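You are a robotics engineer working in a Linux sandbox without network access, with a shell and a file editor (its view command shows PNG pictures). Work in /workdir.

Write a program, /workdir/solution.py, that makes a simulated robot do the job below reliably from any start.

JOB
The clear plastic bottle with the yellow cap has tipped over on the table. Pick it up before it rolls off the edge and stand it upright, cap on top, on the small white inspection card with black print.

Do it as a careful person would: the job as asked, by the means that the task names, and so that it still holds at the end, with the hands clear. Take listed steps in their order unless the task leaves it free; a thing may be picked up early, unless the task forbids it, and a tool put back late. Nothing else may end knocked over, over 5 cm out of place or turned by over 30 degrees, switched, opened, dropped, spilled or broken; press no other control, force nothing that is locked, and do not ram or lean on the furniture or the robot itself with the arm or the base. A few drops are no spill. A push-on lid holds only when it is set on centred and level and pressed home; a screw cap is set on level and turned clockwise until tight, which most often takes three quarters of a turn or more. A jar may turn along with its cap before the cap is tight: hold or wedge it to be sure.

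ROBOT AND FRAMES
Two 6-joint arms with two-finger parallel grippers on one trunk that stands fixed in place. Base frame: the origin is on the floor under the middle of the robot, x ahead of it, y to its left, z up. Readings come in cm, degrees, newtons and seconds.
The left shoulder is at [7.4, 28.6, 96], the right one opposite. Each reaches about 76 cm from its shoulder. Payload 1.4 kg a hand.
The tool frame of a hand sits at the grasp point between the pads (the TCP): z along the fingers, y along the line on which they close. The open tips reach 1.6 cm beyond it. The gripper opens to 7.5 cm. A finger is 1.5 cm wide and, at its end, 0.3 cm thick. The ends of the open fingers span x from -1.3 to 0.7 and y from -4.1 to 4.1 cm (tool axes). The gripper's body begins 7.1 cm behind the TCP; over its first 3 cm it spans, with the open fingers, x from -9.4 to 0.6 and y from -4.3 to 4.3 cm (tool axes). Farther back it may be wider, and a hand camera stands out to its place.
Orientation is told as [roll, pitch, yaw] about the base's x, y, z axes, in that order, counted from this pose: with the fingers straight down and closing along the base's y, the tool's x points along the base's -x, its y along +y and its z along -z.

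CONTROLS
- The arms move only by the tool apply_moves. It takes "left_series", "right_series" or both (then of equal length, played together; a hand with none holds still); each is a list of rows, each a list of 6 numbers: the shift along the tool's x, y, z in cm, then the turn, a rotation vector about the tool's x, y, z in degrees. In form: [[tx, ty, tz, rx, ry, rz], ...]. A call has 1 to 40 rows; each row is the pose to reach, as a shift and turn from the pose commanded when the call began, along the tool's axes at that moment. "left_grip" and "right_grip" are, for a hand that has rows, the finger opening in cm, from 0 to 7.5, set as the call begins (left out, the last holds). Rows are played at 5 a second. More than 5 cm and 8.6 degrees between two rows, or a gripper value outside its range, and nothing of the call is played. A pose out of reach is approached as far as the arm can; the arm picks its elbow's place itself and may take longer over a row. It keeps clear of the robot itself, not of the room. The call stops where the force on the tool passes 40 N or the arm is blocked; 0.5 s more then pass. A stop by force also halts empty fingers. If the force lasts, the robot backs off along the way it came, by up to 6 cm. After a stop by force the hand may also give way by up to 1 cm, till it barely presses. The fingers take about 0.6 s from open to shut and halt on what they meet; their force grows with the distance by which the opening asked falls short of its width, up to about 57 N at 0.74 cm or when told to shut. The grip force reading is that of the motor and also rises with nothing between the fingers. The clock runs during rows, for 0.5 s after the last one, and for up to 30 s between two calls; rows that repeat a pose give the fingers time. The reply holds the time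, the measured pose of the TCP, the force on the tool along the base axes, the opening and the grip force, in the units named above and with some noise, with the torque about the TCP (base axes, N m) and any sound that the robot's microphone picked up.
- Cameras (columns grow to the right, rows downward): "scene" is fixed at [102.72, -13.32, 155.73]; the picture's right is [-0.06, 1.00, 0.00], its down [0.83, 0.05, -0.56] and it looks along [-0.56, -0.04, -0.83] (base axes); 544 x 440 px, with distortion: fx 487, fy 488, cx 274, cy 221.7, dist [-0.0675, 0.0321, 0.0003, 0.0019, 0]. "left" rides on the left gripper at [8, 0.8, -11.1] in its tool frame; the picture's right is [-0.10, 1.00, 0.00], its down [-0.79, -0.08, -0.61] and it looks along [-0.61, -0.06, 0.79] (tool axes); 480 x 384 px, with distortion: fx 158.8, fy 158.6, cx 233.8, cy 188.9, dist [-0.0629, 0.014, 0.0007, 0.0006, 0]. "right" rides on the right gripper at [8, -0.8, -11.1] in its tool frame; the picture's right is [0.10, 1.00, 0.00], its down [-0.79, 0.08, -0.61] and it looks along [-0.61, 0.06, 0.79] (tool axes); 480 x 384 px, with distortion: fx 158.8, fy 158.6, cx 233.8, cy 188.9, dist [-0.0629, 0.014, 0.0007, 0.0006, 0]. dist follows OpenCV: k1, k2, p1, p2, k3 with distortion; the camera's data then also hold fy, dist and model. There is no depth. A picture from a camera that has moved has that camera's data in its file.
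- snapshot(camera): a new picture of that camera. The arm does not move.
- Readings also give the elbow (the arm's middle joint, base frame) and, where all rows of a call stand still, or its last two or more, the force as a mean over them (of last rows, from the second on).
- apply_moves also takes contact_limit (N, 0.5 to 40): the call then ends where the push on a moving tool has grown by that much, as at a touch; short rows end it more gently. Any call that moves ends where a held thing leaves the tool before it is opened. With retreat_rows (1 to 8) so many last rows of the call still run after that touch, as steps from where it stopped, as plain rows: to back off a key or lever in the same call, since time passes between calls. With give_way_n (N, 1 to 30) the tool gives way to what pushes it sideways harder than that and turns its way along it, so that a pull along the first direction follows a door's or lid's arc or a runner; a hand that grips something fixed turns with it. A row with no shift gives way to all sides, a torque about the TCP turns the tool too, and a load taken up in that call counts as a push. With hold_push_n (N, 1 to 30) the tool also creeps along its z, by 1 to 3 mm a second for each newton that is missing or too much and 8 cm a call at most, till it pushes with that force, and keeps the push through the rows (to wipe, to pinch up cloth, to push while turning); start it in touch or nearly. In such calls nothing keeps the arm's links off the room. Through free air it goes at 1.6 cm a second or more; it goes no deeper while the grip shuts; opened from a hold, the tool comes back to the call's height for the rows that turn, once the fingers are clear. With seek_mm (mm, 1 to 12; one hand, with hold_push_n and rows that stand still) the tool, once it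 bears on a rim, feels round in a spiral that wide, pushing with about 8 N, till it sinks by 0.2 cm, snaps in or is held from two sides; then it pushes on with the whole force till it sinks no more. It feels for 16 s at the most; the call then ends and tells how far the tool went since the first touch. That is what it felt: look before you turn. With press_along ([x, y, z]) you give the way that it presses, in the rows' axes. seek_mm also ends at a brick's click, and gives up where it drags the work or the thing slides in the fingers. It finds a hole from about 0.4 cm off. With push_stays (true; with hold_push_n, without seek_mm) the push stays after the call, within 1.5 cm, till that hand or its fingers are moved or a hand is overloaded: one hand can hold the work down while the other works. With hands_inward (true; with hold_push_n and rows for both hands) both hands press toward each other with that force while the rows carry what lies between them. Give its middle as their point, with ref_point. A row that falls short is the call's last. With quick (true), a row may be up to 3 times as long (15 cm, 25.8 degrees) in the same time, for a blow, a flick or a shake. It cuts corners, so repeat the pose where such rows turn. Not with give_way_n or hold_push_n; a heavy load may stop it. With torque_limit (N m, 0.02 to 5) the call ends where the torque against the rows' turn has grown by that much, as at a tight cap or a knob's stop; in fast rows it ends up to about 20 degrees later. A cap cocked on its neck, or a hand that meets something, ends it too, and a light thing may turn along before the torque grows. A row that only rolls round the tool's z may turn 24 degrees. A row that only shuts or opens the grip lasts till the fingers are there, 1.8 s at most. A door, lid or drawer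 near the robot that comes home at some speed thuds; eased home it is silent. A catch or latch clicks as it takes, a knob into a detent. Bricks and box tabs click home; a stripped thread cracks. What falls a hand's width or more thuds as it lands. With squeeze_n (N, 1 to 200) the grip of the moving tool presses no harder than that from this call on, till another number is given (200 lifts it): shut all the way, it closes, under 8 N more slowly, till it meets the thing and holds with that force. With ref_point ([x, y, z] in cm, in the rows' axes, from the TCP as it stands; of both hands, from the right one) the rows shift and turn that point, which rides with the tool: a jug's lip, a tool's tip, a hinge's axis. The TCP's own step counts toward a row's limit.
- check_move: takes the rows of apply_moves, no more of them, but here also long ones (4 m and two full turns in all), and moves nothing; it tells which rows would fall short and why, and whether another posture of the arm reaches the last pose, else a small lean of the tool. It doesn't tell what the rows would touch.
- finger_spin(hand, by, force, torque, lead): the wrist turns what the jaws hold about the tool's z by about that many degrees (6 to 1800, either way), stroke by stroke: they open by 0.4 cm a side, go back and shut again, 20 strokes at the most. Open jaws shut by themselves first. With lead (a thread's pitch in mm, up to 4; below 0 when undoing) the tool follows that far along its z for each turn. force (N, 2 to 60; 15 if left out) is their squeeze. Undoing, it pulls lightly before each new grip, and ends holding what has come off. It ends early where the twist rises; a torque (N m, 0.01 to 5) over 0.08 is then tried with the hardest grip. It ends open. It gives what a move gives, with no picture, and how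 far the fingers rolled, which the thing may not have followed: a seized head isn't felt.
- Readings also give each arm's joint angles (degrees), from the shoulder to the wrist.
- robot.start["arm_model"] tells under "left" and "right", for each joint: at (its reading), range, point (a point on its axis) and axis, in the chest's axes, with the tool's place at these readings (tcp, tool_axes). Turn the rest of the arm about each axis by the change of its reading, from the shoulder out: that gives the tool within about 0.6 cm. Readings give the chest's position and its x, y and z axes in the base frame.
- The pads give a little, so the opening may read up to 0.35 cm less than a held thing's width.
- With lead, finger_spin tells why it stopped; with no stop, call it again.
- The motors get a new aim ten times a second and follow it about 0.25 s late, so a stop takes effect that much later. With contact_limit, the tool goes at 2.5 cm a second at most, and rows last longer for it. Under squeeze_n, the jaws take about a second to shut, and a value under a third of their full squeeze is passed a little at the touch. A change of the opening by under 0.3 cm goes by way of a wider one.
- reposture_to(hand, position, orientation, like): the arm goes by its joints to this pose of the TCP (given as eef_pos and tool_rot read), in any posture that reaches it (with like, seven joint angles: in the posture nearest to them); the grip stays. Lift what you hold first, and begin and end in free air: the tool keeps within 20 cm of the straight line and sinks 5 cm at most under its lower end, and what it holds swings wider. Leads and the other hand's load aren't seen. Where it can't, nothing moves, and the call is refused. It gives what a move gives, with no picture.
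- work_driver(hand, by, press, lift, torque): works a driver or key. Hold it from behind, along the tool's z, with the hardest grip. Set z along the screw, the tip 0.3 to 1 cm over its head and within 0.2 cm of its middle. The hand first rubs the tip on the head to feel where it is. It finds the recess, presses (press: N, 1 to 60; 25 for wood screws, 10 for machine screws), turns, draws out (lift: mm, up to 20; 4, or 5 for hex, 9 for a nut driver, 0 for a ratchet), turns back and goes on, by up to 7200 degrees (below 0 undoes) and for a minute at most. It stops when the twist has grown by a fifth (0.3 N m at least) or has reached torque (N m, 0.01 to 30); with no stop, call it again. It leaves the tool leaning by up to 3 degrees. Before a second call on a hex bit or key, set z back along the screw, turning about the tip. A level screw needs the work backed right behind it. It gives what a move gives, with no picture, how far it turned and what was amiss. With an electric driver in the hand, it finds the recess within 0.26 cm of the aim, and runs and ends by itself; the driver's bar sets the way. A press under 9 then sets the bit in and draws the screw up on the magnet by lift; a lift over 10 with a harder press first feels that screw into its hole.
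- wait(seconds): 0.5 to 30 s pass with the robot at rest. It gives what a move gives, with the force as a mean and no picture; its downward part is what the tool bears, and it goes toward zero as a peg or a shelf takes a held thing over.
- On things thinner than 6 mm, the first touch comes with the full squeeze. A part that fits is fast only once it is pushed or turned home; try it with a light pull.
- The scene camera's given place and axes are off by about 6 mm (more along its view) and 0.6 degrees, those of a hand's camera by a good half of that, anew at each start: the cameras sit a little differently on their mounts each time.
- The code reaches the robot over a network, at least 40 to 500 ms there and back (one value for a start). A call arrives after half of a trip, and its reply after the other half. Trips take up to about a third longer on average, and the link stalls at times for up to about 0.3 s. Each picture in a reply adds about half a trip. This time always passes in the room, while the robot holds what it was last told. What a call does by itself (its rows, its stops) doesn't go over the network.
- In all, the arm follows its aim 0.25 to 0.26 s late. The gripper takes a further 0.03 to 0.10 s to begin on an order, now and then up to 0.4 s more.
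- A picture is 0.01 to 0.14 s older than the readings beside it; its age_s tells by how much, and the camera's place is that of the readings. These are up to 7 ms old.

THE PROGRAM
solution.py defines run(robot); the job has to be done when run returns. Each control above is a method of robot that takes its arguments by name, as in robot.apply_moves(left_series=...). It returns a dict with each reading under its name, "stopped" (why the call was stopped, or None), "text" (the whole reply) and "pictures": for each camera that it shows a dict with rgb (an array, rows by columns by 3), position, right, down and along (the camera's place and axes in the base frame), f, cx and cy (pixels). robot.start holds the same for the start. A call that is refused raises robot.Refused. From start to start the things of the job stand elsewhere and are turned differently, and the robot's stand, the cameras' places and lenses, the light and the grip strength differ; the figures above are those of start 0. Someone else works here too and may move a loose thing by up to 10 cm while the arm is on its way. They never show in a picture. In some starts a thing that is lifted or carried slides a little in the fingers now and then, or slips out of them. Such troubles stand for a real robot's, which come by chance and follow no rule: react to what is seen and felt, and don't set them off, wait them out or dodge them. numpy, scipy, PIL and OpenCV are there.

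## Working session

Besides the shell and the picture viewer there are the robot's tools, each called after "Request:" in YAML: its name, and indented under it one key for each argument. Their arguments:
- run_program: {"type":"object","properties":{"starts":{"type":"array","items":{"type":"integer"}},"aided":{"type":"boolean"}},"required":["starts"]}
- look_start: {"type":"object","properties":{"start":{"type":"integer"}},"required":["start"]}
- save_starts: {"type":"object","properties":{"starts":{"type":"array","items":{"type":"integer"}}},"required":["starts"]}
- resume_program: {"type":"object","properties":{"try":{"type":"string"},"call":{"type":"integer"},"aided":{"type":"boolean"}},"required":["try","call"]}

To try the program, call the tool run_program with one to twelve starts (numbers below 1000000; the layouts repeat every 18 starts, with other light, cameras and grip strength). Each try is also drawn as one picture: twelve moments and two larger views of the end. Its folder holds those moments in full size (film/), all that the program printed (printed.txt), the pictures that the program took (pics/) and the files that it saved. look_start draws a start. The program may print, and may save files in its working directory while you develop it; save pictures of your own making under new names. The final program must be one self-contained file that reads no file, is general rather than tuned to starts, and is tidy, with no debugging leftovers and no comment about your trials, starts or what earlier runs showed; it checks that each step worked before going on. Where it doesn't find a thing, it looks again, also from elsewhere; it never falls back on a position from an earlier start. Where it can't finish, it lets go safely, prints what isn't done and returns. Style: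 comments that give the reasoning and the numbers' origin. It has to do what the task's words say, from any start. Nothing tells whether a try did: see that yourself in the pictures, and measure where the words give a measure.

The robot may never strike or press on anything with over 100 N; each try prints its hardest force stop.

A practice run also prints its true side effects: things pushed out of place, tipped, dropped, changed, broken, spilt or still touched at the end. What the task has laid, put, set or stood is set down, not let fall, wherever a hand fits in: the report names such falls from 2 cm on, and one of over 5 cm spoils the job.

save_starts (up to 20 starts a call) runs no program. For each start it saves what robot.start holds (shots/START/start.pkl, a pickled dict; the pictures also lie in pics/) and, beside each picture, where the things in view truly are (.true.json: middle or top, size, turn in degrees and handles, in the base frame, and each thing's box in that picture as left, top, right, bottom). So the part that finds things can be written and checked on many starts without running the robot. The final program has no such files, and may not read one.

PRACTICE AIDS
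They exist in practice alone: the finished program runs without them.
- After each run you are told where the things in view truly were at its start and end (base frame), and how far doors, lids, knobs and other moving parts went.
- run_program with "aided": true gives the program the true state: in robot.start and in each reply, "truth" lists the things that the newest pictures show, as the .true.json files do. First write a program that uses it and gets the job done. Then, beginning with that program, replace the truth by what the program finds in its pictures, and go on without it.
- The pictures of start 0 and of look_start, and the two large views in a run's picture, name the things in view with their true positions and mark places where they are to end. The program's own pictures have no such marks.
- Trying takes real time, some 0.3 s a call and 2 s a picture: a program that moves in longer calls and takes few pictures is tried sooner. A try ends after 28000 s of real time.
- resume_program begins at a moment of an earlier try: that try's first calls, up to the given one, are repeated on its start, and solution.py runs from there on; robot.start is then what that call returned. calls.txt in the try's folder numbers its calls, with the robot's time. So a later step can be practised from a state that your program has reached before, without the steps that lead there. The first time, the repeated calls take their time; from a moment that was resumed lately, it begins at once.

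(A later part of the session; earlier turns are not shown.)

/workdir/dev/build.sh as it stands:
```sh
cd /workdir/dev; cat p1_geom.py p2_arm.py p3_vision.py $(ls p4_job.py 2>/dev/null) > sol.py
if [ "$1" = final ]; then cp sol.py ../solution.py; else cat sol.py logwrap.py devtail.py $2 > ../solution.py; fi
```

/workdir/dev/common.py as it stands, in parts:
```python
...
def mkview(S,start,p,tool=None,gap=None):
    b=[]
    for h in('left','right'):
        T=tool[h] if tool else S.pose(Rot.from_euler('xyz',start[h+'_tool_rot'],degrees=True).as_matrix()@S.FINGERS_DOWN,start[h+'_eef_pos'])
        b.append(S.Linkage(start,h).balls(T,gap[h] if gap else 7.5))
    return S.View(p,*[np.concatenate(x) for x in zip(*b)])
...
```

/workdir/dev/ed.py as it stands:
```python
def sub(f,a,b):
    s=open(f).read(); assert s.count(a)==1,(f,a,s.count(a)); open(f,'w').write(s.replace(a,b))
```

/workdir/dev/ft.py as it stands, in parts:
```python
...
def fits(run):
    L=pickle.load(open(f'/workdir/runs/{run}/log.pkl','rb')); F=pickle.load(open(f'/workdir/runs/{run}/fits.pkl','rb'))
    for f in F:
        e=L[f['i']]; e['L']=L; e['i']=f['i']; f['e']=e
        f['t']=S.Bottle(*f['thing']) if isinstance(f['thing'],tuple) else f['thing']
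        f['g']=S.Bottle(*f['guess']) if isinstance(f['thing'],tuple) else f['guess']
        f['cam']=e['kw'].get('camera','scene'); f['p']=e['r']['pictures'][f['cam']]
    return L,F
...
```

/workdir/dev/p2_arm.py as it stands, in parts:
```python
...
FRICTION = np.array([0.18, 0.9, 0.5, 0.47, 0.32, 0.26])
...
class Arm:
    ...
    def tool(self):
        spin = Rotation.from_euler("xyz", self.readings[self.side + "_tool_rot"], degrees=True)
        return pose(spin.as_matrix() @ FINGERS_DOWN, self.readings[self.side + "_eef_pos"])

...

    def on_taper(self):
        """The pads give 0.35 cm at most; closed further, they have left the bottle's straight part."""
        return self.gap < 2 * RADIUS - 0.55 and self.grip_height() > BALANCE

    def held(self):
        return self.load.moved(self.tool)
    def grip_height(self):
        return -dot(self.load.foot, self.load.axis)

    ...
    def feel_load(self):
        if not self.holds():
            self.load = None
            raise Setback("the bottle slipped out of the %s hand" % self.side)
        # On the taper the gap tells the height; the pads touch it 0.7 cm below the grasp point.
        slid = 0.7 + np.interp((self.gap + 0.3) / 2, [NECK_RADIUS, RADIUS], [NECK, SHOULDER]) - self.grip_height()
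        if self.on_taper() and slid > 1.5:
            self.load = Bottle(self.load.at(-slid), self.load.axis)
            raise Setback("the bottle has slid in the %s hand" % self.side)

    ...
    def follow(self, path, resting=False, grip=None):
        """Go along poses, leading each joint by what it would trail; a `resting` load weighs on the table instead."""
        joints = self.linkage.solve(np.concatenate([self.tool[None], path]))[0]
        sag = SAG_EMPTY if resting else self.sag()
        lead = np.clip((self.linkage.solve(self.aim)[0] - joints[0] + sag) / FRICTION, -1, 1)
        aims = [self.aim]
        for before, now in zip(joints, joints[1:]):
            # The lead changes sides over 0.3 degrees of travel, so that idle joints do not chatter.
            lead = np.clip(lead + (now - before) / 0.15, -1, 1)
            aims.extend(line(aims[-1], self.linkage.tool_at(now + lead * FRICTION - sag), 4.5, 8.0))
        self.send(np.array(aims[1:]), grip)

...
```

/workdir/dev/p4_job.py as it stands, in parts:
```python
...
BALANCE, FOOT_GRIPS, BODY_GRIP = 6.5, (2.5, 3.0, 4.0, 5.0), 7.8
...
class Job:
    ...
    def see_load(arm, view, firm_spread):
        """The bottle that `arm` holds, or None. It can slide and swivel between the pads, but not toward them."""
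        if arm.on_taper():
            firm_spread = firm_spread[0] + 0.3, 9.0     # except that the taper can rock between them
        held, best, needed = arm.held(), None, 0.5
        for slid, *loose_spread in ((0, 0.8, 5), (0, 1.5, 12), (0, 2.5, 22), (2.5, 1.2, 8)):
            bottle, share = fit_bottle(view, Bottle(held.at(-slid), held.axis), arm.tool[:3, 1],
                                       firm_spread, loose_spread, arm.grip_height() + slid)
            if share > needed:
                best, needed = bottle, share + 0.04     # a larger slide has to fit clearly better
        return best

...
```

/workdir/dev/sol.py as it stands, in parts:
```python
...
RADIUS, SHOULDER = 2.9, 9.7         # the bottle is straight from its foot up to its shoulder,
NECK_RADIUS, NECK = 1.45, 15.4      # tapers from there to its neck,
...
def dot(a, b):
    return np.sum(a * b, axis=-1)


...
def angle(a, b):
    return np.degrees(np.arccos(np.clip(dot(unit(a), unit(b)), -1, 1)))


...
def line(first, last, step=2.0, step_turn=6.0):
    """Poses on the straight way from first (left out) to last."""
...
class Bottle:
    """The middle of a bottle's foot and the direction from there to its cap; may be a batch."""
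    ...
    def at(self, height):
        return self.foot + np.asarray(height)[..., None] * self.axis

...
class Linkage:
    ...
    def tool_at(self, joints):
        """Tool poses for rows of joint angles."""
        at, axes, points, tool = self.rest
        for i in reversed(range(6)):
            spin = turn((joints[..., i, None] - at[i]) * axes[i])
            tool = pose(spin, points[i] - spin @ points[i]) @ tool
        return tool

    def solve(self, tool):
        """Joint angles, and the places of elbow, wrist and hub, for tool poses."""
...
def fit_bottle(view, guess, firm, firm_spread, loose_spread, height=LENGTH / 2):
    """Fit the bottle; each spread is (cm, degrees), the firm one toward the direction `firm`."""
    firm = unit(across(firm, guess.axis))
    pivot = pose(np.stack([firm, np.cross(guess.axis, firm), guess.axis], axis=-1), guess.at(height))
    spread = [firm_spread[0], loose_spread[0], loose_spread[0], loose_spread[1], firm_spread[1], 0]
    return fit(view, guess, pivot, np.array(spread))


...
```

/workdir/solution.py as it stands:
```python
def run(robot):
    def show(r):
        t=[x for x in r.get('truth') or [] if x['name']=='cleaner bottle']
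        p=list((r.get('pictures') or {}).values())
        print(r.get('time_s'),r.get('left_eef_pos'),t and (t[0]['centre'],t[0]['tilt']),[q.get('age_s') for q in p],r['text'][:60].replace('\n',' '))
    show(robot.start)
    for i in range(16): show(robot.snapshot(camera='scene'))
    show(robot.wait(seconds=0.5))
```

```bash
cd /workdir/dev; python - <<'EOF'
from ed import sub
sub('p2_arm.py','''        lead = np.clip((self.linkage.solve(self.aim)[0] - joints[0] + sag) / FRICTION, -1, 1)
        aims = [self.aim]
''','''        told = self.linkage.solve(self.aim)[0]
        lead = np.clip((told - joints[0] + sag) / FRICTION, -1, 1)
        # Degrees a row for shoulder and elbow: near full reach they would whip round, and the arm would sway.
        pace = 7.0 if self.load is None else 2.5
        aims = [self.aim]
''')
sub('p2_arm.py','''            aims.extend(line(aims[-1], self.linkage.tool_at(now + lead * FRICTION - sag), 4.5, 8.0))
''','''            last, told = told, now + lead * FRICTION - sag
            for aim in self.linkage.tool_at(np.linspace(last, told, int(abs(told - last)[1:3].max() / pace) + 2)[1:]):
                aims.extend(line(aims[-1], aim, 4.5, 8.0))
''')
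sub('p4_job.py','''        if arm.on_taper():
            firm_spread = firm_spread[0] + 0.3, 9.0     # except that the taper can rock between them
        held, best, needed = arm.held(), None, 0.5
        for slid, *loose_spread in ((0, 0.8, 5), (0, 1.5, 12), (0, 2.5, 22), (2.5, 1.2, 8)):
            bottle, share = fit_bottle(view, Bottle(held.at(-slid), held.axis), arm.tool[:3, 1],
                                       firm_spread, loose_spread, arm.grip_height() + slid)
''','''        held, best, needed = arm.held(), None, 0.6
        for slid, *loose_spread in ((0, 0.8, 5), (0, 1.5, 12), (0, 2.5, 22), (1.5, 0.8, 8), (3, 0.8, 8)):
            height = arm.grip_height() + slid
            if height > SHOULDER - 0.5:
                firm_spread = max(firm_spread[0], 0.6), 9.0     # from its shoulder on it can rock, too
            bottle, share = fit_bottle(view, Bottle(held.at(-slid), held.axis), arm.tool[:3, 1],
                                       firm_spread, loose_spread, height)
''')
sub('p2_arm.py','''    def on_taper(self):
        """The pads give 0.35 cm at most; closed further, they have left the bottle's straight part."""
        return self.gap < 2 * RADIUS - 0.55 and self.grip_height() > BALANCE

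''','')
sub('p2_arm.py','''        # On the taper the gap tells the height; the pads touch it 0.7 cm below the grasp point.
        slid = 0.7 + np.interp((self.gap + 0.3) / 2, [NECK_RADIUS, RADIUS], [NECK, SHOULDER]) - self.grip_height()
        if self.on_taper() and slid > 1.5:
''','''        # The pads give about 0.3 cm. Closed much further, those of an upper grip are on the taper,
        # which they touch 0.7 cm below the grasp point, and the gap tells how far up that is.
        slid = 0.7 + np.interp((self.gap + 0.3) / 2, [NECK_RADIUS, RADIUS], [NECK, SHOULDER]) - self.grip_height()
        if self.gap < 2 * RADIUS - 0.55 and self.grip_height() > BALANCE and slid > 1.5:
''')
EOF
sh build.sh; cat > t1.py <<'EOF'
from ft import *
import types,glob
ims=[]
for run in [f.split('/')[-2] for f in sorted(glob.glob('/workdir/runs/01[45]*/fits.pkl'))]:
    L,F=fits(run); seen=set()
    for f in F:
        e=f['e']; gap=e['gap']['right']
        if 'see_load' not in f['stack'] or f['i'] in seen or not (gap<5.3 or run=='015_start3' and gap<6) or len(seen)>1: continue
        seen.add(f['i']);  v=mkview(S,L[0]['r'],f['p'],e['tool'],e['gap']); v.place=f['place']; T=e['tool']['right']; b=f['g']
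        h0=-S.dot(b.foot-T[:3,3],b.axis); h=0.7+np.interp((gap+.3)/2,[S.NECK_RADIUS,S.RADIUS],[S.NECK,S.SHOULDER]) if gap<5.3 else h0; b=S.Bottle(b.at(h0-h),b.axis)
        arm=types.SimpleNamespace(held=lambda:b,tool=T,grip_height=lambda:h); sh=[]; fb=S.fit_bottle
        def spy(*a): r=fb(*a); sh.append(r[1]); return r
        S.fit_bottle=spy; r=S.Job.see_load(arm,v,(.3,1.5)); S.fit_bottle=fb; t=L[f['i']-1]['truth']['cleaner bottle']
        print(run,f['i'],gap,np.array(sh),r and (r.at(8.9)-t['centre'],round(S.angle(r.axis,S.UP))),t['tilt'])
EOF
export OMP_NUM_THREADS=1; python t1.py; python ev4.py '012*' '013*'
```

```text
014_start0 29 4.75 [0.76 0.51 0.53 0.69 0.72] (array([0.05, 0.11, 0.75]), 7) 7
014_start1 28 4.62 [0.61 0.53 0.84 0.82 0.84] (array([-0.47,  0.53,  0.4 ]), 16) 13
014_start12 27 4.3 [0.62 0.7  0.34 0.61 0.43] (array([0.19, 0.34, 0.16]), 35) 33
014_start15 27 3.89 [0.76 0.49 0.46 0.6  0.57] (array([ 0.57,  0.45, -1.37]), 24) 21
014_start2 29 4.82 [0.8  0.8  0.76 0.79 0.82] (array([0.25, 0.19, 0.55]), 5) 8
014_start3 29 4.72 [0.85 0.83 0.83 0.85 0.63] (array([-0.11,  0.07,  0.61]), 2) 1
014_start7 41 4.41 [0.72 0.7  0.44 0.68 0.68] (array([ 0.22,  0.39, -0.5 ]), 0) 2
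015_start12 32 4.52 [0.78 0.67 0.79 0.7  0.67] (array([0.12, 0.16, 0.16]), 1) 3
015_start12 36 4.52 [0.65 0.73 0.49 0.64 0.69] (array([0.45, 0.55, 0.26]), 4) 0
015_start15 32 4.3 [0.88 0.9  0.88 0.88 0.86] (array([ 0.46,  0.19, -1.01]), 3) 1
015_start15 35 4.3 [0.84 0.82 0.67 0.82 0.55] (array([ 0.37,  0.31, -0.97]), 4) 2
015_start16 30 4.71 [0.84 0.81 0.53 0.82 0.85] (array([ 0.07, -0.1 , -0.36]), 5) 6
015_start16 33 4.71 [0.86 0.88 0.88 0.85 0.87] (array([ 0.18, -0.09, -0.49]), 2) 0
015_start20 31 4.69 [0.8  0.57 0.6  0.77 0.76] (array([0.17, 0.09, 0.37]), 8) 8
015_start20 34 4.7 [0.78 0.6  0.67 0.74 0.73] (array([ 0.34, -0.18,  0.33]), 1) 2
015_start3 28 5.52 [0.24 0.47 0.43 0.9  0.9 ] (array([-0.06, -0.17,  0.95]), 13) 13
015_start3 30 5.52 [0.24 0.45 0.42 0.84 0.84] (array([-0.12,  0.09,  0.84]), 13) 13
own (0, 0, -25) 61 none 0 bad 0 []
own (0, 0, 0) 61 none 0 bad 0 []
own (0, 0, 15) 61 none 0 bad 1 [('start13', 82, [0.4, 5.7])]
own (0, 1.2, 0) 61 none 0 bad 0 []
own (1, 0, 0) 61 none 0 bad 0 []
own (1, 0.7, -12) 61 none 0 bad 0 []
own (2, 0, 0) 61 none 0 bad 0 []
own (4, 0, 0) 61 none 1 bad 1 [('start13', 82, [2.2, 14.2])]
taker (0, 0, -25) 27 none 0 bad 2 [('start48', 11, [0.7, 5.1]), ('start52', 10, [0.8, 0.8])]
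taker (0, 0, 0) 27 none 0 bad 0 []
taker (0, 0, 15) 27 none 0 bad 1 [('start51', 23, [0.8, 2.9])]
taker (0, 1.2, 0) 27 none 0 bad 1 [('start38', 10, [1.5, 0.3])]
taker (1, 0, 0) 27 none 0 bad 0 []
taker (1, 0.7, -12) 27 none 0 bad 0 []
taker (2, 0, 0) 27 none 0 bad 0 []
taker (4, 0, 0) 27 none 1 bad 3 [('start57', 10, [5.7, 9.3]), ('start13', 16, [1.8, 3.0]), ('_start4', 10, [0.9, 0.9])]
```

```bash
cd /workdir/dev && wc -l p*.py && cat build.sh inj.sh && cat p1_geom.py p2_arm.py
```

```text
  222 p1_geom.py
  162 p2_arm.py
  296 p3_vision.py
  508 p4_job.py
   55 probe_base.py
 1243 total
cd /workdir/dev; cat p1_geom.py p2_arm.py p3_vision.py $(ls p4_job.py 2>/dev/null) > sol.py
if [ "$1" = final ]; then cp sol.py ../solution.py; else cat sol.py logwrap.py devtail.py $2 > ../solution.py; fi
cd /workdir/dev; sh build.sh dev inject.py; echo "TESTS='$1'.split(','); SEED=${2:-0}" >> ../solution.py
import copy

import cv2
import numpy as np
from scipy import ndimage, optimize
from scipy.spatial.distance import cdist
from scipy.spatial.transform import Rotation

# ---------------------------------------------------------------------------
# Sizes (cm) and small geometry helpers
# ---------------------------------------------------------------------------
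TABLE_Z = 76.0                      # measured height of the table top
STRIP = 25.0                        # depth of its free front strip; papers and boxes lie behind
CARD_Z = TABLE_Z + 0.2              # the card is 2 mm thick
CARD_SIZE = np.array([12.7, 7.6])   # a 5 x 3 inch card
RADIUS, SHOULDER = 2.9, 9.7         # the bottle is straight from its foot up to its shoulder,
NECK_RADIUS, NECK = 1.45, 15.4      # tapers from there to its neck,
CAP_RADIUS, LENGTH = 1.65, 17.9     # and is yellow from the neck to its top
UP = np.array([0.0, 0.0, 1.0])
FINGERS_DOWN = np.diag([-1.0, 1.0, -1.0])   # the tool's axes at roll = pitch = yaw = 0
OPEN = 7.5


def unit(v):
    v = np.asarray(v, float)
    return v / np.maximum(np.linalg.norm(v, axis=-1, keepdims=True), 1e-9)


def dot(a, b):
    return np.sum(a * b, axis=-1)


def across(v, axis):
    """The part of v that is square to the unit vector axis."""
    return v - dot(v, axis)[..., None] * axis


def turn(rotvec):
    """Rotation matrices of rotation vectors in degrees."""
    return Rotation.from_rotvec(rotvec, degrees=True).as_matrix()


def turn_of(matrix):
    return Rotation.from_matrix(matrix).as_rotvec(degrees=True)


def angle(a, b):
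    return np.degrees(np.arccos(np.clip(dot(unit(a), unit(b)), -1, 1)))


def swing(a, b):
    """The shortest rotation that takes direction a to direction b."""
    return turn(unit(np.cross(a, b)) * angle(a, b)[..., None])


def heading(yaw):
    yaw = np.radians(yaw)
    return np.stack([np.cos(yaw), np.sin(yaw), 0 * yaw], axis=-1)


def pose(axes, place):
    """4 x 4 poses from axes (as columns) and places; both may be batches."""
    axes, place = np.asarray(axes, float), np.asarray(place, float)
    out = np.zeros(np.broadcast_shapes(axes.shape[:-2], place.shape[:-1]) + (4, 4))
    out[..., :3, :3], out[..., :3, 3], out[..., 3, 3] = axes, place, 1
    return out


def shifted(frame, by):
    return pose(frame[..., :3, :3], frame[..., :3, 3] + by)


def backed(tool, by):
    """The tool's pose drawn back along its fingers."""
    return shifted(tool, -by * tool[..., :3, 2])


def carry(frame, points):
    """Points (n x 3) given in a frame, or in each of a batch of frames."""
    return points @ np.swapaxes(frame[..., :3, :3], -1, -2) + frame[..., None, :3, 3]


def line(first, last, step=2.0, step_turn=6.0):
    """Poses on the straight way from first (left out) to last."""
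    shift = last[:3, 3] - first[:3, 3]
    spin = turn_of(last[:3, :3] @ first[:3, :3].T)
    count = int(max(np.linalg.norm(shift) / step, np.linalg.norm(spin) / step_turn)) + 1
    part = np.arange(1, count + 1)[:, None] / count
    return pose(turn(part * spin) @ first[:3, :3], first[:3, 3] + part * shift)


class Bottle:
    """The middle of a bottle's foot and the direction from there to its cap; may be a batch."""

    def __init__(self, foot, axis):
        self.foot, self.axis = np.broadcast_arrays(np.asarray(foot, float), unit(axis))

    def __getitem__(self, index):
        return Bottle(self.foot[index], self.axis[index])

    def at(self, height):
        return self.foot + np.asarray(height)[..., None] * self.axis

    def moved(self, frame):
        axes = frame[..., :3, :3]
        return Bottle(dot(axes, self.foot[..., None, :]) + frame[..., :3, 3], dot(axes, self.axis[..., None, :]))

    def lowest(self):
        """Height of the lowest point: it is on the rim of the foot, the shoulder or the cap."""
        level = np.hypot(self.axis[..., 0], self.axis[..., 1])
        rims = (0.0, RADIUS), (SHOULDER, RADIUS), (LENGTH, CAP_RADIUS)
        return np.min([self.at(height)[..., 2] - radius * level for height, radius in rims], axis=0)

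    def grip(self, height, slant, side):
        """The tool's pose that grips `height` above the foot.

        `slant` is the angle between the fingers and the way to the cap, `side`
        the direction from the axis to the hand. The hand's camera is then on
        the side of the foot; a slant below 0 rolls it to the side of the cap.
        """
        side = unit(across(side, self.axis))
        slant = np.radians(slant)[..., None]
        z = np.cos(slant) * self.axis - np.abs(np.sin(slant)) * side
        x = -np.sin(slant) * self.axis - np.sign(slant) * np.cos(slant) * side
        return pose(np.stack([x, np.cross(z, x), z], axis=-1), self.at(height))


# ---------------------------------------------------------------------------
# Reach and room of an arm
# ---------------------------------------------------------------------------
class Linkage:
    """Closed-form inverse kinematics, with all lengths from robot.start["arm_model"].

    A swivel carries a plane in which shoulder, elbow and wrist bend. The last
    two axes (a sideways bend and the roll) cross in that plane, at the `hub`.
    """

    def __init__(self, start, side):
        model = start["arm_model"][side]
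        chest = pose(np.transpose(start["chest axes"]), start["chest position"])
        real = np.any(model["axis"], axis=1)
        axes = unit(np.array(model["axis"])[real] @ chest[:3, :3].T)
        points = carry(chest, np.array(model["point"])[real])
        tool = chest @ pose(turn(turn_of(np.transpose(model["tool_axes"]))), model["tcp"])
        self.low, self.high = np.array(model["range"])[real].T
        self.swivel, shoulder, elbow, wrist = points[:4]
        hub = points[5] + axes[5] * dot(points[4] - points[5], axes[5])
        self.hub = carry(np.linalg.inv(tool), hub[None])
        ahead = np.cross(axes[1], UP)
        self.shoulder = dot(shoulder - self.swivel, ahead), (shoulder - self.swivel)[2]
        self.upper, self.fore, self.link = np.linalg.norm(np.diff([shoulder, elbow, wrist, hub], axis=0), axis=1)
        # The sense of each joint's reading, against the angles as solve() counts them.
        self.sense = np.sign([axes[0, 2], 1, 1, 1,
                              dot(axes[4], np.cross(hub - wrist, axes[1])), dot(axes[5], tool[:3, 2])])
        self.zero = np.zeros(6)
        self.rest = np.array(model["at"])[real], axes, points, tool
        self.zero = self.rest[0] - self.solve(tool)[0]

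    def tool_at(self, joints):
        """Tool poses for rows of joint angles."""
        at, axes, points, tool = self.rest
        for i in reversed(range(6)):
            spin = turn((joints[..., i, None] - at[i]) * axes[i])
            tool = pose(spin, points[i] - spin @ points[i]) @ tool
        return tool

    def solve(self, tool):
        """Joint angles, and the places of elbow, wrist and hub, for tool poses."""
        hub = carry(tool, self.hub)[..., 0, :]
        ahead = unit(across(hub - self.swivel, UP))
        normal = np.cross(UP, ahead)
        x, y, z = (tool[..., :3, i] for i in range(3))
        link = unit(across(z, normal))
        wrist = hub - self.link * link
        shoulder = self.swivel + self.shoulder[0] * ahead + self.shoulder[1] * UP
        span = wrist - shoulder
        length = np.linalg.norm(span, axis=-1)
        a, b = self.upper, self.fore
        bend = np.arccos(np.clip((length ** 2 - a * a - b * b) / (2 * a * b), -1, 1))
        lean = np.arctan2(dot(span, ahead), span[..., 2]) - np.arctan2(b * np.sin(bend), a + b * np.cos(bend))
        elbow = shoulder + a * (np.sin(lean)[..., None] * ahead + np.cos(lean)[..., None] * UP)
        pin = np.cross(normal, link)
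        angles = np.stack([np.arctan2(ahead[..., 1], ahead[..., 0]), lean, bend,
                           np.arctan2(dot(link, ahead), link[..., 2]) - lean - bend,
                           np.arcsin(np.clip(dot(z, normal), -1, 1)),
                           np.arctan2(-dot(pin, y), dot(pin, x))], axis=-1)
        middle = (self.low + self.high) / 2
        joints = (np.degrees(angles) * self.sense + self.zero - middle + 180) % 360 - 180 + middle
        return joints, elbow, wrist, hub

    def spare(self, tool):
        """The reach (cm) that is left. Its last 3 mm do not count: there the elbow swings 12 degrees for them."""
        bend = np.radians(self.solve(tool)[0][..., 2] - self.zero[2])
        a, b = self.upper, self.fore
        return a + b - np.sqrt(a * a + b * b + 2 * a * b * np.cos(bend)) - 0.3

    def slack(self, tool):
        """Degrees to the nearest joint limit, with 1 cm of spare reach counted as 8; below 0 is out of reach."""
        joints = self.solve(tool)[0]
        return np.minimum(np.minimum(joints - self.low, self.high - joints).min(axis=-1), 8 * self.spare(tool))

    def balls(self, tool, gap):
        """Centres and radii of balls that fill the hand and the forearm."""
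        hand = hand_balls(gap)
        _, elbow, wrist, hub = self.solve(tool)
        motor = unit(np.cross(hub - wrist, np.cross(UP, hub - self.swivel)))
        arm = [elbow + k * (wrist - elbow) for k in np.linspace(0, 1, 6)] + [hub + 5.5 * motor, wrist + 4 * motor]
        centres = np.concatenate([carry(tool, hand[:, :3]), np.stack(arm, axis=-2)], axis=-2)
        return centres, np.r_[hand[:, 3], np.full(len(arm), 4.0)]


def hand_balls(gap):
    """Rows of x, y, z, radius in the tool's frame, from the gripper's data sheet and its pictures."""
    # A finger is a wedge that widens from its tip to the slide; y counts outward from the pad.
    finger = [(0.4, 0.15, 1.3, 0.3), (-1.0, 0.15, 1.3, 0.3), (-0.1, 0.4, -0.2, 0.5), (-1.8, 0.4, -0.2, 0.5),
              (-0.7, 0.8, -2.0, 0.8), (-3.0, 0.8, -2.0, 0.8), (-1.5, 1.3, -4.0, 1.2), (-4.5, 1.3, -4.0, 1.2),
              (-0.8, 2.2, -6.3, 1.5), (-4.4, 2.2, -6.3, 1.6), (-8.0, 2.2, -6.3, 1.5)]
    balls = [(x, sign * (gap / 2 + y), z, r) for x, y, z, r in finger for sign in (-1, 1)]
    balls += [(x, y, -8.6, 1.8) for x in (-1.0, -4.4, -7.8) for y in (-2.8, 0.0, 2.8)]     # slide
    balls += [(-4.4, 0.0, z, 3.3) for z in (-11.5, -14.5, -17.5)]                            # motors
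    balls += [(1.0, 0.0, -13.0, 1.2), (4.5, 0.0, -12.5, 1.2), (8.6, 0.0, -11.9, 2.0)]        # camera on its stalk
    return np.array(balls)


# ---------------------------------------------------------------------------
# Moving an arm
# ---------------------------------------------------------------------------
# The soft joints trail their command by their friction, against the way they
# last went, and hang lower with the bottle in the hand (degrees, measured per joint).
FRICTION = np.array([0.18, 0.9, 0.5, 0.47, 0.32, 0.26])
SAG_EMPTY = np.array([0.0, 0.05, 0.15, 0.0, 0.0, 0.0])
SAG_LOADED = np.array([0.0, 0.7, 0.45, 1.45, 0.0, 0.0])
HEADROOM = 3.0          # over the table: a pen's thickness and what the arm may stray
# Rows to a call; few with a load, so that a slide is felt before the bottle's foot is dragged far.
ROWS_EMPTY, ROWS_LOADED = 40, 6


class Setback(Exception):
    """A step did not work; the job is taken up again from a fresh look."""


class Arm:
    """One arm: its readings, what it was last told, and what it holds."""

    def __init__(self, robot, side, readings):
        self.robot, self.side, self.readings = robot, side, readings
        self.outward = 1.0 if side == "left" else -1.0
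        self.linkage = Linkage(robot.start, side)
        self.aim = self.tool        # rows count from the commanded pose, so it is kept track of
        self.adrift = False         # whether that track has been lost, and is only estimated
        self.load = None            # the held bottle, in the tool's frame
        self.sunk = 0.0             # how much lower than its readings the hand was last found to be
        self.mount_votes = 0.0      # for each of MOUNT_SHIFTS, summed over the pictures so far

    @property
    def tool(self):
        spin = Rotation.from_euler("xyz", self.readings[self.side + "_tool_rot"], degrees=True)
        return pose(spin.as_matrix() @ FINGERS_DOWN, self.readings[self.side + "_eef_pos"])

    @property
    def gap(self):
        return self.readings[self.side + "_finger_gap"]

    def holds(self):
        """Fingers that press while they are still over 2 cm apart have the bottle between them."""
        return 2.0 < self.gap < OPEN - 0.5 and self.readings[self.side + "_grasp_force"] > 10

    def held(self):
        return self.load.moved(self.tool)

    def grip_height(self):
        return -dot(self.load.foot, self.load.axis)

    def take_as_held(self, bottle):
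        """Note where the bottle is in the hand; the flat pads keep its axis midway between them."""
        seen = bottle.moved(np.linalg.inv(self.tool))
        self.load = Bottle(seen.foot * [1, 0, 1], seen.axis * [1, 0, 1])

    def balls(self):
        return self.linkage.balls(self.tool, self.gap)

    def send(self, aims, grip=None):
        """Play commanded poses; raises Setback if the call is stopped or the load slips."""
        rows = ROWS_EMPTY if self.load is None else ROWS_LOADED
        for part in np.array_split(aims, np.ceil(len(aims) / rows)):
            steps = np.linalg.inv(self.aim) @ part
            options = {self.side + "_series": np.c_[steps[:, :3, 3], turn_of(steps[:, :3, :3])].tolist()}
            if grip is not None:
                options[self.side + "_grip"] = grip
            reply = self.robot.apply_moves(**options)
            self.readings.update(reply)
            self.aim, trouble = part[-1], reply["stopped"]
            if trouble:                             # a stop makes the measured pose the command
                self.aim, self.adrift = self.tool, False
            elif "out of reach" in reply["text"]:   # a row that falls short leaves the command somewhere near it
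                self.aim, self.adrift = self.linkage.tool_at(self.linkage.solve(self.tool)[0] - self.sag()), True
                trouble = "the %s arm fell short" % self.side
            if self.load is not None:
                self.feel_load()
            if trouble:
                raise Setback(trouble)

    def feel_load(self):
        if not self.holds():
            self.load = None
            raise Setback("the bottle slipped out of the %s hand" % self.side)
        # The pads give about 0.3 cm. Closed much further, those of an upper grip are on the taper,
        # which they touch 0.7 cm below the grasp point, and the gap tells how far up that is.
        slid = 0.7 + np.interp((self.gap + 0.3) / 2, [NECK_RADIUS, RADIUS], [NECK, SHOULDER]) - self.grip_height()
        if self.gap < 2 * RADIUS - 0.55 and self.grip_height() > BALANCE and slid > 1.5:
            self.load = Bottle(self.load.at(-slid), self.load.axis)
            raise Setback("the bottle has slid in the %s hand" % self.side)

    def sag(self):
        return SAG_EMPTY if self.load is None else SAG_LOADED

    def follow(self, path, resting=False, grip=None):
        """Go along poses, leading each joint by what it would trail; a `resting` load weighs on the table instead."""
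        joints = self.linkage.solve(np.concatenate([self.tool[None], path]))[0]
        sag = SAG_EMPTY if resting else self.sag()
        told = self.linkage.solve(self.aim)[0]
        lead = np.clip((told - joints[0] + sag) / FRICTION, -1, 1)
        # Degrees a row for shoulder and elbow: near full reach they would whip round, and the arm would sway.
        pace = 7.0 if self.load is None else 2.5
        aims = [self.aim]
        for before, now in zip(joints, joints[1:]):
            # The lead changes sides over 0.3 degrees of travel, so that idle joints do not chatter.
            lead = np.clip(lead + (now - before) / 0.15, -1, 1)
            last, told = told, now + lead * FRICTION - sag
            for aim in self.linkage.tool_at(np.linspace(last, told, int(abs(told - last)[1:3].max() / pace) + 2)[1:]):
                aims.extend(line(aims[-1], aim, 4.5, 8.0))
        self.send(np.array(aims[1:]), grip)

    def fly(self, path):
        """Go through free air; where the hand comes to rest then shows a command that was lost track of."""
        self.follow(path)
        if self.adrift:
            self.aim = self.tool @ np.linalg.inv(path[-1]) @ self.aim

    def move(self, goal, step=1.0, within=0.5):
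        """Go straight to a pose, and correct what the readings say is left over."""
        for _ in range(3):
            self.fly(line(self.tool, goal, step, 3.0 * step))
            if self.off(goal) < within:
                return
            step = 0.5
        if self.off(goal) > within + 1.0:
            raise Setback("the %s hand did not get where it was sent" % self.side)

    def off(self, goal):
        return np.linalg.norm(goal[:3, 3] - self.tool[:3, 3])

    def headroom(self, tools, load=None):
        """Height over the table of the lowest part of the arm and its load."""
        centres, radii = self.linkage.balls(tools, OPEN)
        lowest = (centres[..., 2] - radii).min(axis=-1)
        if load is not None:
            lowest = np.minimum(lowest, load.moved(tools).lowest())
        return lowest - TABLE_Z - max(self.sunk, 0)

    def way(self, first, last, load=None, step=3.0):
        """The straight way, raised wherever it would come near the table and drawn in where it is too far."""
        path = np.concatenate([first[None], line(first, last, step, 2.5 * step)])
        path = shifted(path, np.maximum(HEADROOM - self.headroom(path, load), 0)[:, None] * UP)
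        for _ in range(12):
            far = self.linkage.spare(path) < 0
            path = shifted(path, 0.5 * far[:, None] * unit(across(self.linkage.swivel - path[:, :3, 3], UP)))
        return np.concatenate([line(first, path[0], 1.0), path[1:], line(path[-1], last, 1.0)])

    def travel(self, goal, within=1.0):
        self.fly(self.way(self.tool, goal))
        if self.off(goal) > within:
            self.move(goal, within=within)

    def shut(self, bottle):
        """Grip the bottle and tell whether it is there. It is stiff and smooth, so it gets the full squeeze."""
        self.send(np.array([self.aim] * 4), grip=0.0)
        if self.holds():
            self.take_as_held(bottle)
        return self.load is not None

    def open(self):
        self.load = None
        self.follow(np.array([self.tool] * 2), grip=OPEN)
```

```bash
cd /workdir/dev && cat p3_vision.py
```

```text
# ---------------------------------------------------------------------------
# Finding the bottle, the card and the table's edge in a picture
# ---------------------------------------------------------------------------
SEARCH_X, SEARCH_Y = (42, 90), (-56, 56)    # all of the table that an arm can reach
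TILE = 8                                    # over so many cm an outline keeps its shape in the picture
# Steps, in log colour, that surely mark an outline: about half of what the things show.
BODY_STEP, CAP_STEP, CARD_STEP = 0.07, 0.35, 0.55
# A hand's camera sits up to a centimetre from its given place, as much as the fingers have to spare
# round the bottle. It is located by their edges, here of the open right hand in the tool's frame
# (traced in its pictures; the left hand is the mirror image), among these shifts (right, down, along).
FINGER_EDGES = (((0.36, -4.09, 1.77), (1.06, -4.36, -2.04), (0.39, -6.23, -4.95), (0.47, -6.15, -6.53)),
                ((-0.31, -3.74, 1.87), (-4.07, -3.85, -3.09)), ((0.49, -2.6, -6.32), (0.41, -0.56, -6.3)),
                ((-0.54, -0.07, -6.9), (-0.27, 2.12, -7.03)), ((0.21, 3.15, -0.51), (-7.22, 4.7, -3.07)),
                ((-0.02, 4.42, 2.49), (1.45, 3.88, -2.28), (-0.05, 6.82, -4.82)),
                ((0.61, 6.3, -6.23), (-4.33, 6.49, -6.06)))
MOUNT_SHIFTS = np.mgrid[-1:1.01:0.1, -1:1.01:0.1, -2:2.01:0.2].reshape(3, -1).T


class View:
    """A picture with its camera model, and the arms that may hide things in it."""

    def __init__(self, picture, centres, radii):
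        self.picture, self.centres, self.radii = picture, centres, radii
        self.place = np.asarray(picture["position"], float)
        self.axes = np.array([picture["right"], picture["down"], picture["along"]], float)
        self.rgb = np.asarray(picture["rgb"], np.float32)
        # Logarithms make steps independent of exposure and colour cast; the 12 calms the grain in the dark.
        self.log = np.log(cv2.GaussianBlur(self.rgb, (0, 0), 0.8) + 12)
        self.tint = self.log[..., 1] - self.log[..., 2]   # the amber plastic takes away some blue, the cap most of it
        self.light = self.log.min(axis=-1)                # only white things are bright in all three colours

    def project(self, points):
        picture = self.picture
        local = (points - self.place) @ self.axes.T
        depth = np.maximum(local[..., 2], 0.1)
        x, y = np.clip(local[..., 0] / depth, -3, 3), np.clip(local[..., 1] / depth, -3, 3)
        k1, k2, p1, p2, k3 = picture.get("dist", np.zeros(5))
        r = np.minimum(x * x + y * y, 4.5)      # the polynomial holds only out to the picture's corners
        radial = 1 + r * (k1 + r * (k2 + r * k3))
        u = x * radial + 2 * p1 * x * y + p2 * (r + 2 * x * x)
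        v = y * radial + 2 * p2 * x * y + p1 * (r + 2 * y * y)
        return np.stack([picture["f"] * u + picture["cx"], picture.get("fy", picture["f"]) * v + picture["cy"]], -1)

    def scale(self, points):
        """Pixels per cm at these points."""
        return self.picture["f"] / np.maximum((points - self.place) @ self.axes[2], 4.0)

    def frames(self, pixels):
        return np.all((pixels > 3) & (pixels < np.array(self.tint.shape[::-1]) - 4), axis=-1)

    def shows(self, points):
        """Which points lie in the picture with no arm in front of them."""
        rays = points - self.place
        along = unit(rays) @ (self.centres - self.place).T
        beside = np.sum((self.centres - self.place) ** 2, axis=-1) - along ** 2
        hidden = (beside < (self.radii + 0.3) ** 2) & (along > 2) & (along < np.linalg.norm(rays, axis=-1)[:, None])
        return self.frames(self.project(points)) & ~hidden.any(axis=1)

    def behind(self, bottle, margin=0.0):
        """The same view, in which the bottle hides things too: it bends what is seen through it."""
        view = copy.copy(self)
        view.centres = np.r_[self.centres, bottle.at(np.array([2.0, 4, 6, 8, 10, 13, 16]))]
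        view.radii = np.r_[self.radii, margin + np.r_[[RADIUS] * 5, 2.2, 1.8]]
        return view

    @staticmethod
    def sample(layer, pixels):
        flat = np.ascontiguousarray(pixels, np.float32).reshape(len(pixels), -1, 2)
        values = cv2.remap(layer, flat, None, cv2.INTER_LINEAR, borderMode=cv2.BORDER_REPLICATE)
        return values.reshape(pixels.shape[:-1] + layer.shape[2:])


def mount_votes(view, tool, outward):
    """How well the open fingers' edges match the picture for each of MOUNT_SHIFTS."""
    lines = [np.array(corners) * [1, -outward, 1] for corners in FINGER_EDGES]
    starts, ends = (carry(tool, np.concatenate([corners[part] for corners in lines])) for part in np.s_[:-1, 1:])
    sides = np.repeat(ends - starts, 8, axis=0)
    points = np.repeat(starts, 8, axis=0) + np.tile(np.linspace(0.06, 0.94, 8), len(starts))[:, None] * sides
    u, v = unit(view.project(points + 0.01 * sides) - view.project(points)).T
    # Directions go by their doubled angle, so it is all one whether the finger or the background is darker.
    gx, gy = (cv2.Sobel(view.log, cv2.CV_32F, *order) / 4 for order in ((1, 0), (0, 1)))
    strength = (dot(gx, gx) + dot(gy, gy) + 0.15 ** 2) ** 0.85
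    grain = np.dstack([(dot(gx, gx) - dot(gy, gy)) / strength, 2 * dot(gx, gy) / strength])
    pixels = view.project(points - (MOUNT_SHIFTS @ view.axes)[:, None])
    return dot(view.sample(grain, pixels), np.c_[v * v - u * u, -2 * u * v]).mean(axis=1)


def convex_outline(view, cloud, count):
    """Evenly spaced points on the outline of a convex solid, their outward normals, and the outline's pixels."""
    pixels = view.project(cloud).astype(np.float32)
    ring = cv2.convexHull(pixels, returnPoints=False)[:, 0]
    ring = np.r_[ring, ring[0]]
    run = np.r_[0, np.cumsum(np.linalg.norm(np.diff(pixels[ring], axis=0), axis=1))]
    marks = np.linspace(0, run[-1], 4 * count, endpoint=False)
    points = np.stack([np.interp(marks, run, cloud[ring, i]) for i in range(3)], axis=-1)
    along = unit(view.project(points[2::4]) - view.project(points[::4]))
    return points[1::4], along[:, ::-1] * [1, -1], pixels[ring]


def bottle_outline(view, bottle):
    """Points, normals and expected steps round the body and the cap."""
    first = unit(across(view.place - bottle.foot, bottle.axis))
    circle = heading(np.arange(0, 360, 12))[:, :2] @ [first, np.cross(bottle.axis, first)]
    body = [(0, RADIUS - 0.7), (0.3, RADIUS - 0.2), (1, RADIUS), (SHOULDER, RADIUS), (NECK, NECK_RADIUS)]
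    cap = [(NECK, CAP_RADIUS), (LENGTH, CAP_RADIUS)]
    solids = [convex_outline(view, np.concatenate([bottle.at(h) + r * circle for h, r in rims]), count)
              for rims, count in ((body, 60), (cap, 20))]
    parts = []
    for (points, normals, _), other, step in zip(solids, solids[::-1], (BODY_STEP, CAP_STEP)):
        free = np.array([cv2.pointPolygonTest(other[2], tuple(p), True) < -1.5 for p in view.project(points)])
        parts.append((points[free], normals[free], np.full(free.sum(), step)))
    return [np.concatenate(column) for column in zip(*parts)]


def card_outline(view, card):
    corners = carry(card, np.c_[CARD_SIZE / 2 * [[1, 1], [-1, 1], [-1, -1], [1, -1], [1, 1]], np.zeros(5)])
    sides = np.repeat(np.diff(corners, axis=0), 16, axis=0)
    points = np.repeat(corners[:4], 16, axis=0) + np.tile(np.linspace(0.08, 0.92, 16), 4)[:, None] * sides
    along = unit(view.project(points + 0.01 * sides) - view.project(points))
    return points, along[:, ::-1] * [-1, 1], np.full(len(points), CARD_STEP)


def outline(view, thing):
    """The layer in which a thing (a Bottle, or the card's pose) stands out, and its outline."""
    if isinstance(thing, Bottle):
        return (view.tint, *bottle_outline(view, thing))
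    return (view.light, *card_outline(view, thing))


def displaced(thing, frame):
    return thing.moved(frame) if isinstance(thing, Bottle) else frame @ thing


def match(view, thing, changes, blur):
    """How well the outline matches, to within `blur` cm, after each change of pose: 1 at best."""
    layer, points, normals, steps = outline(view, thing)
    if len(points) < 20:
        return np.zeros(len(changes))
    pixels = view.project(carry(changes, points))
    reach = normals * (1.5 + blur * view.scale(points))[:, None]
    step = view.sample(layer, pixels - reach) - view.sample(layer, pixels + reach)
    return np.mean(np.tanh(step / steps) * view.frames(pixels), axis=1)


def edges_near(view, thing, reach):
    """Outline points in sight, their normals, the pixels of the edges near them, and which edges are real."""
    layer, points, normals, steps = outline(view, thing)
    shown = view.shows(points)
    offsets = np.arange(-reach - 4, reach + 4.1, 0.5)
    pixels = view.project(points)[:, None] + offsets[:, None] * normals[:, None]
    # The mean over 3 px inside less that over 3 px outside; of several edges the nearer is preferred.
    step = ndimage.correlate1d(view.sample(layer, pixels), np.r_[[1] * 6, 0, 0, 0, [-1] * 6] / 6, axis=1)
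    merit = np.sqrt(np.maximum(step, 0)) * np.maximum(1 - 0.5 * (offsets / reach) ** 2, 0) * (abs(offsets) <= reach)
    best = merit.argmax(axis=1)
    real = step[np.arange(len(best)), best] > 0.6 * steps
    # Blur shifts a step in log colour toward its dark side; the plain colours give its true place.
    slope = np.sum(np.gradient(view.sample(view.rgb, pixels), axis=1) ** 2, axis=-1) + 1e-6
    weight = slope * np.exp(-0.5 * ((offsets - offsets[best, None]) / 2.0) ** 4)
    found = view.project(points) + (weight @ offsets / weight.sum(axis=1))[:, None] * normals
    return points[shown], normals[shown], found[shown], real[shown]


def fit(view, guess, pivot, spread):
    """Fit a thing's outline to the picture; gives the thing and the share of its outline that was found.

    `spread` tells how far the guess may be off: three shifts (cm) along and
    three turns (degrees) about the axes of the frame `pivot`.
    """
    back = np.linalg.inv(pivot)

    def change(x):
        x = x * spread
        return pivot @ pose(turn(x[..., 3:]), x[..., :3]) @ back

    def misses(x):
        return dot(view.project(carry(change(x), points)) - found, normals)

    def residuals(x):
        # Neighbouring points err together, hence the low weight; far misses count less (Cauchy).
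        return np.r_[0.8 * misses(x)[real] / np.hypot(1, misses(x)[real] / (0.35 * reach)), x]

    tries = np.r_[np.zeros((1, 6)), np.random.default_rng(0).normal(size=(1500, 6))]
    x = tries[np.argmax(match(view, guess, change(tries), 0.35) - 0.008 * dot(tries, tries))]
    for reach in (10, 6, 4, 3):
        points, normals, found, real = edges_near(view, displaced(guess, change(x)), reach)
        if real.sum() < 10:
            return guess, 0.0
        points = carry(np.linalg.inv(change(x)), points)
        x = optimize.least_squares(residuals, x, max_nfev=15).x
    return displaced(guess, change(x)), np.mean(real & (abs(misses(x)) < 1.5))


def in_sight(view, thing):
    """The share of a thing's outline that is neither hidden nor outside the picture."""
    return view.shows(outline(view, thing)[1]).mean()


def search(view, layer, step, height, shapes):
    """The best matches anywhere on the table; `shapes` are centred on the origin, which goes to `height`."""
    grid = np.mgrid[slice(*SEARCH_X), slice(*SEARCH_Y)].reshape(2, -1).T
    places = np.c_[grid, np.full(len(grid), height)]
    places = places[view.shows(places)]
    if len(places) < 100:
        return []
    values = view.sample(cv2.dilate(layer, np.ones((3, 3))), view.project(places))
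    places = places[values > np.percentile(values, 25) + step]
    tiles = places[:, :2] // TILE
    hits = []
    for tile in np.unique(tiles, axis=0):
        here = places[np.all(tiles == tile, axis=1)]
        middle = here.mean(axis=0)
        changes = pose(np.eye(3), here - middle)
        scores = np.array([match(view, displaced(shape, pose(np.eye(3), middle)), changes, 0.6) for shape in shapes])
        shape, place = np.unravel_index(scores.argmax(), scores.shape)
        hits.append((scores.max(), displaced(shapes[shape], pose(np.eye(3), here[place]))))
    return [thing for score, thing in sorted(hits, key=lambda hit: -hit[0])[:6] if score > 0.3]


def fit_bottle(view, guess, firm, firm_spread, loose_spread, height=LENGTH / 2):
    """Fit the bottle; each spread is (cm, degrees), the firm one toward the direction `firm`."""
    firm = unit(across(firm, guess.axis))
    pivot = pose(np.stack([firm, np.cross(guess.axis, firm), guess.axis], axis=-1), guess.at(height))
    spread = [firm_spread[0], loose_spread[0], loose_spread[0], loose_spread[1], firm_spread[1], 0]
    return fit(view, guess, pivot, np.array(spread))


def cap_shown(view, bottle):
    """The share of the cap's place that is much yellower than the body."""
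    cap = bottle.at(LENGTH - 1.2) + np.mgrid[-1:2, -1:2, -1:2].reshape(3, -1).T * 0.9
    body = view.sample(view.tint, view.project(bottle.at(np.linspace(1, SHOULDER, 9))))
    return np.mean(view.sample(view.tint, view.project(cap)) > np.median(body) + 0.6 * CAP_STEP)


def find_bottle(view, spread):
    """The bottle, lying or standing anywhere on the table, or None."""
    shapes = [Bottle(-4.0 * axis, axis) for axis in heading(np.arange(0, 360, 15))] + [Bottle(-RADIUS * UP, UP)]
    best, merit = None, 0.75       # the outline laid on the wrong way round reaches about 0.6
    for guess in search(view, view.tint, BODY_STEP, TABLE_Z + RADIUS, shapes):
        if guess.axis[2] > 0.5:
            bottle, share = fit_bottle(view, guess, heading(0.0), (1.0, spread[1]), (1.0, spread[1]))
        else:
            bottle, share = fit_bottle(view, guess, UP, spread, (1.5, 7.0))
        score = share * np.sqrt(in_sight(view, bottle)) + 0.25 * cap_shown(view, bottle)
        if score > merit:
            best, merit = bottle, score
    return best


def find_card(view, spread, last_seen):
    """The card's pose, or None.

    Any white corner makes half a card, so well over half of the outline has to
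    be found. Less will do only to confirm that it lies where it was last seen.
    """
    shapes = [pose(turn(yaw * UP), np.zeros(3)) for yaw in range(0, 180, 12)]
    guesses = [(guess, 0.65) for guess in search(view, view.light, CARD_STEP, CARD_Z, shapes)]
    if last_seen is not None:
        guesses.append((last_seen, 0.3))
    for guess, needed in guesses:
        card, share = fit(view, guess, guess, np.array([1.2, 1.2, spread[0], spread[1], spread[1], 6.0]))
        if share > 0.75 and share * in_sight(view, card) > needed:
            return card
    return None


def find_edge(view, on_table):
    """The x of the table's front edge, before a place known to be on the table; None if it is unclear.

    The robot faces the table squarely, so the edge is the first step in colour
    that runs all along y. The median takes out the top's mottling and the things on it.
    """
    xs = np.arange(on_table, on_table - 25, -0.25)
    x, y = np.meshgrid(xs, np.arange(-45, 45.0), indexing="ij")
    places = np.stack([x, y, np.full(x.shape, TABLE_Z)], axis=-1)
    colour = np.log(view.sample(view.rgb, view.project(places)) + 12)
    shown = view.shows(places.reshape(-1, 3)).reshape(x.shape)
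    both = shown[3:] & shown[:-3]
    steps = np.array([np.abs(np.median(row[seen], axis=0)).max() if seen.sum() > 25 else 0.0
                      for row, seen in zip(colour[3:] - colour[:-3], both)])
    peaks = np.flatnonzero((steps > max(0.08, 0.4 * steps.max())) & (steps == ndimage.maximum_filter1d(steps, 5)))
    return xs[peaks[0]] - 0.375 if len(peaks) else None


def find_clutter(view, edge, bottle, card, height=TABLE_Z):
    """Places on the table's front strip where something shows other than its bare top, the bottle or the card."""
    grid = np.mgrid[edge + 2:edge + STRIP - 2, slice(*SEARCH_Y)].reshape(2, -1).T
    places = np.c_[grid, np.full(len(grid), height)]
    off_card = np.any(abs(carry(np.linalg.inv(card), places)[:, :2]) > CARD_SIZE / 2 + 3, axis=1)
    steep = unit(view.place - places)[:, 2] > 0.4       # a grazing look misplaces things
    places = places[view.behind(bottle, 0.9).shows(places) & off_card & steep]
    if not len(places):
        return places
    colour = view.sample(view.log, view.project(places))
    return places[(colour - np.median(colour, axis=0)).max(axis=1) > 0.6]    # the mottling stays under 0.4
```

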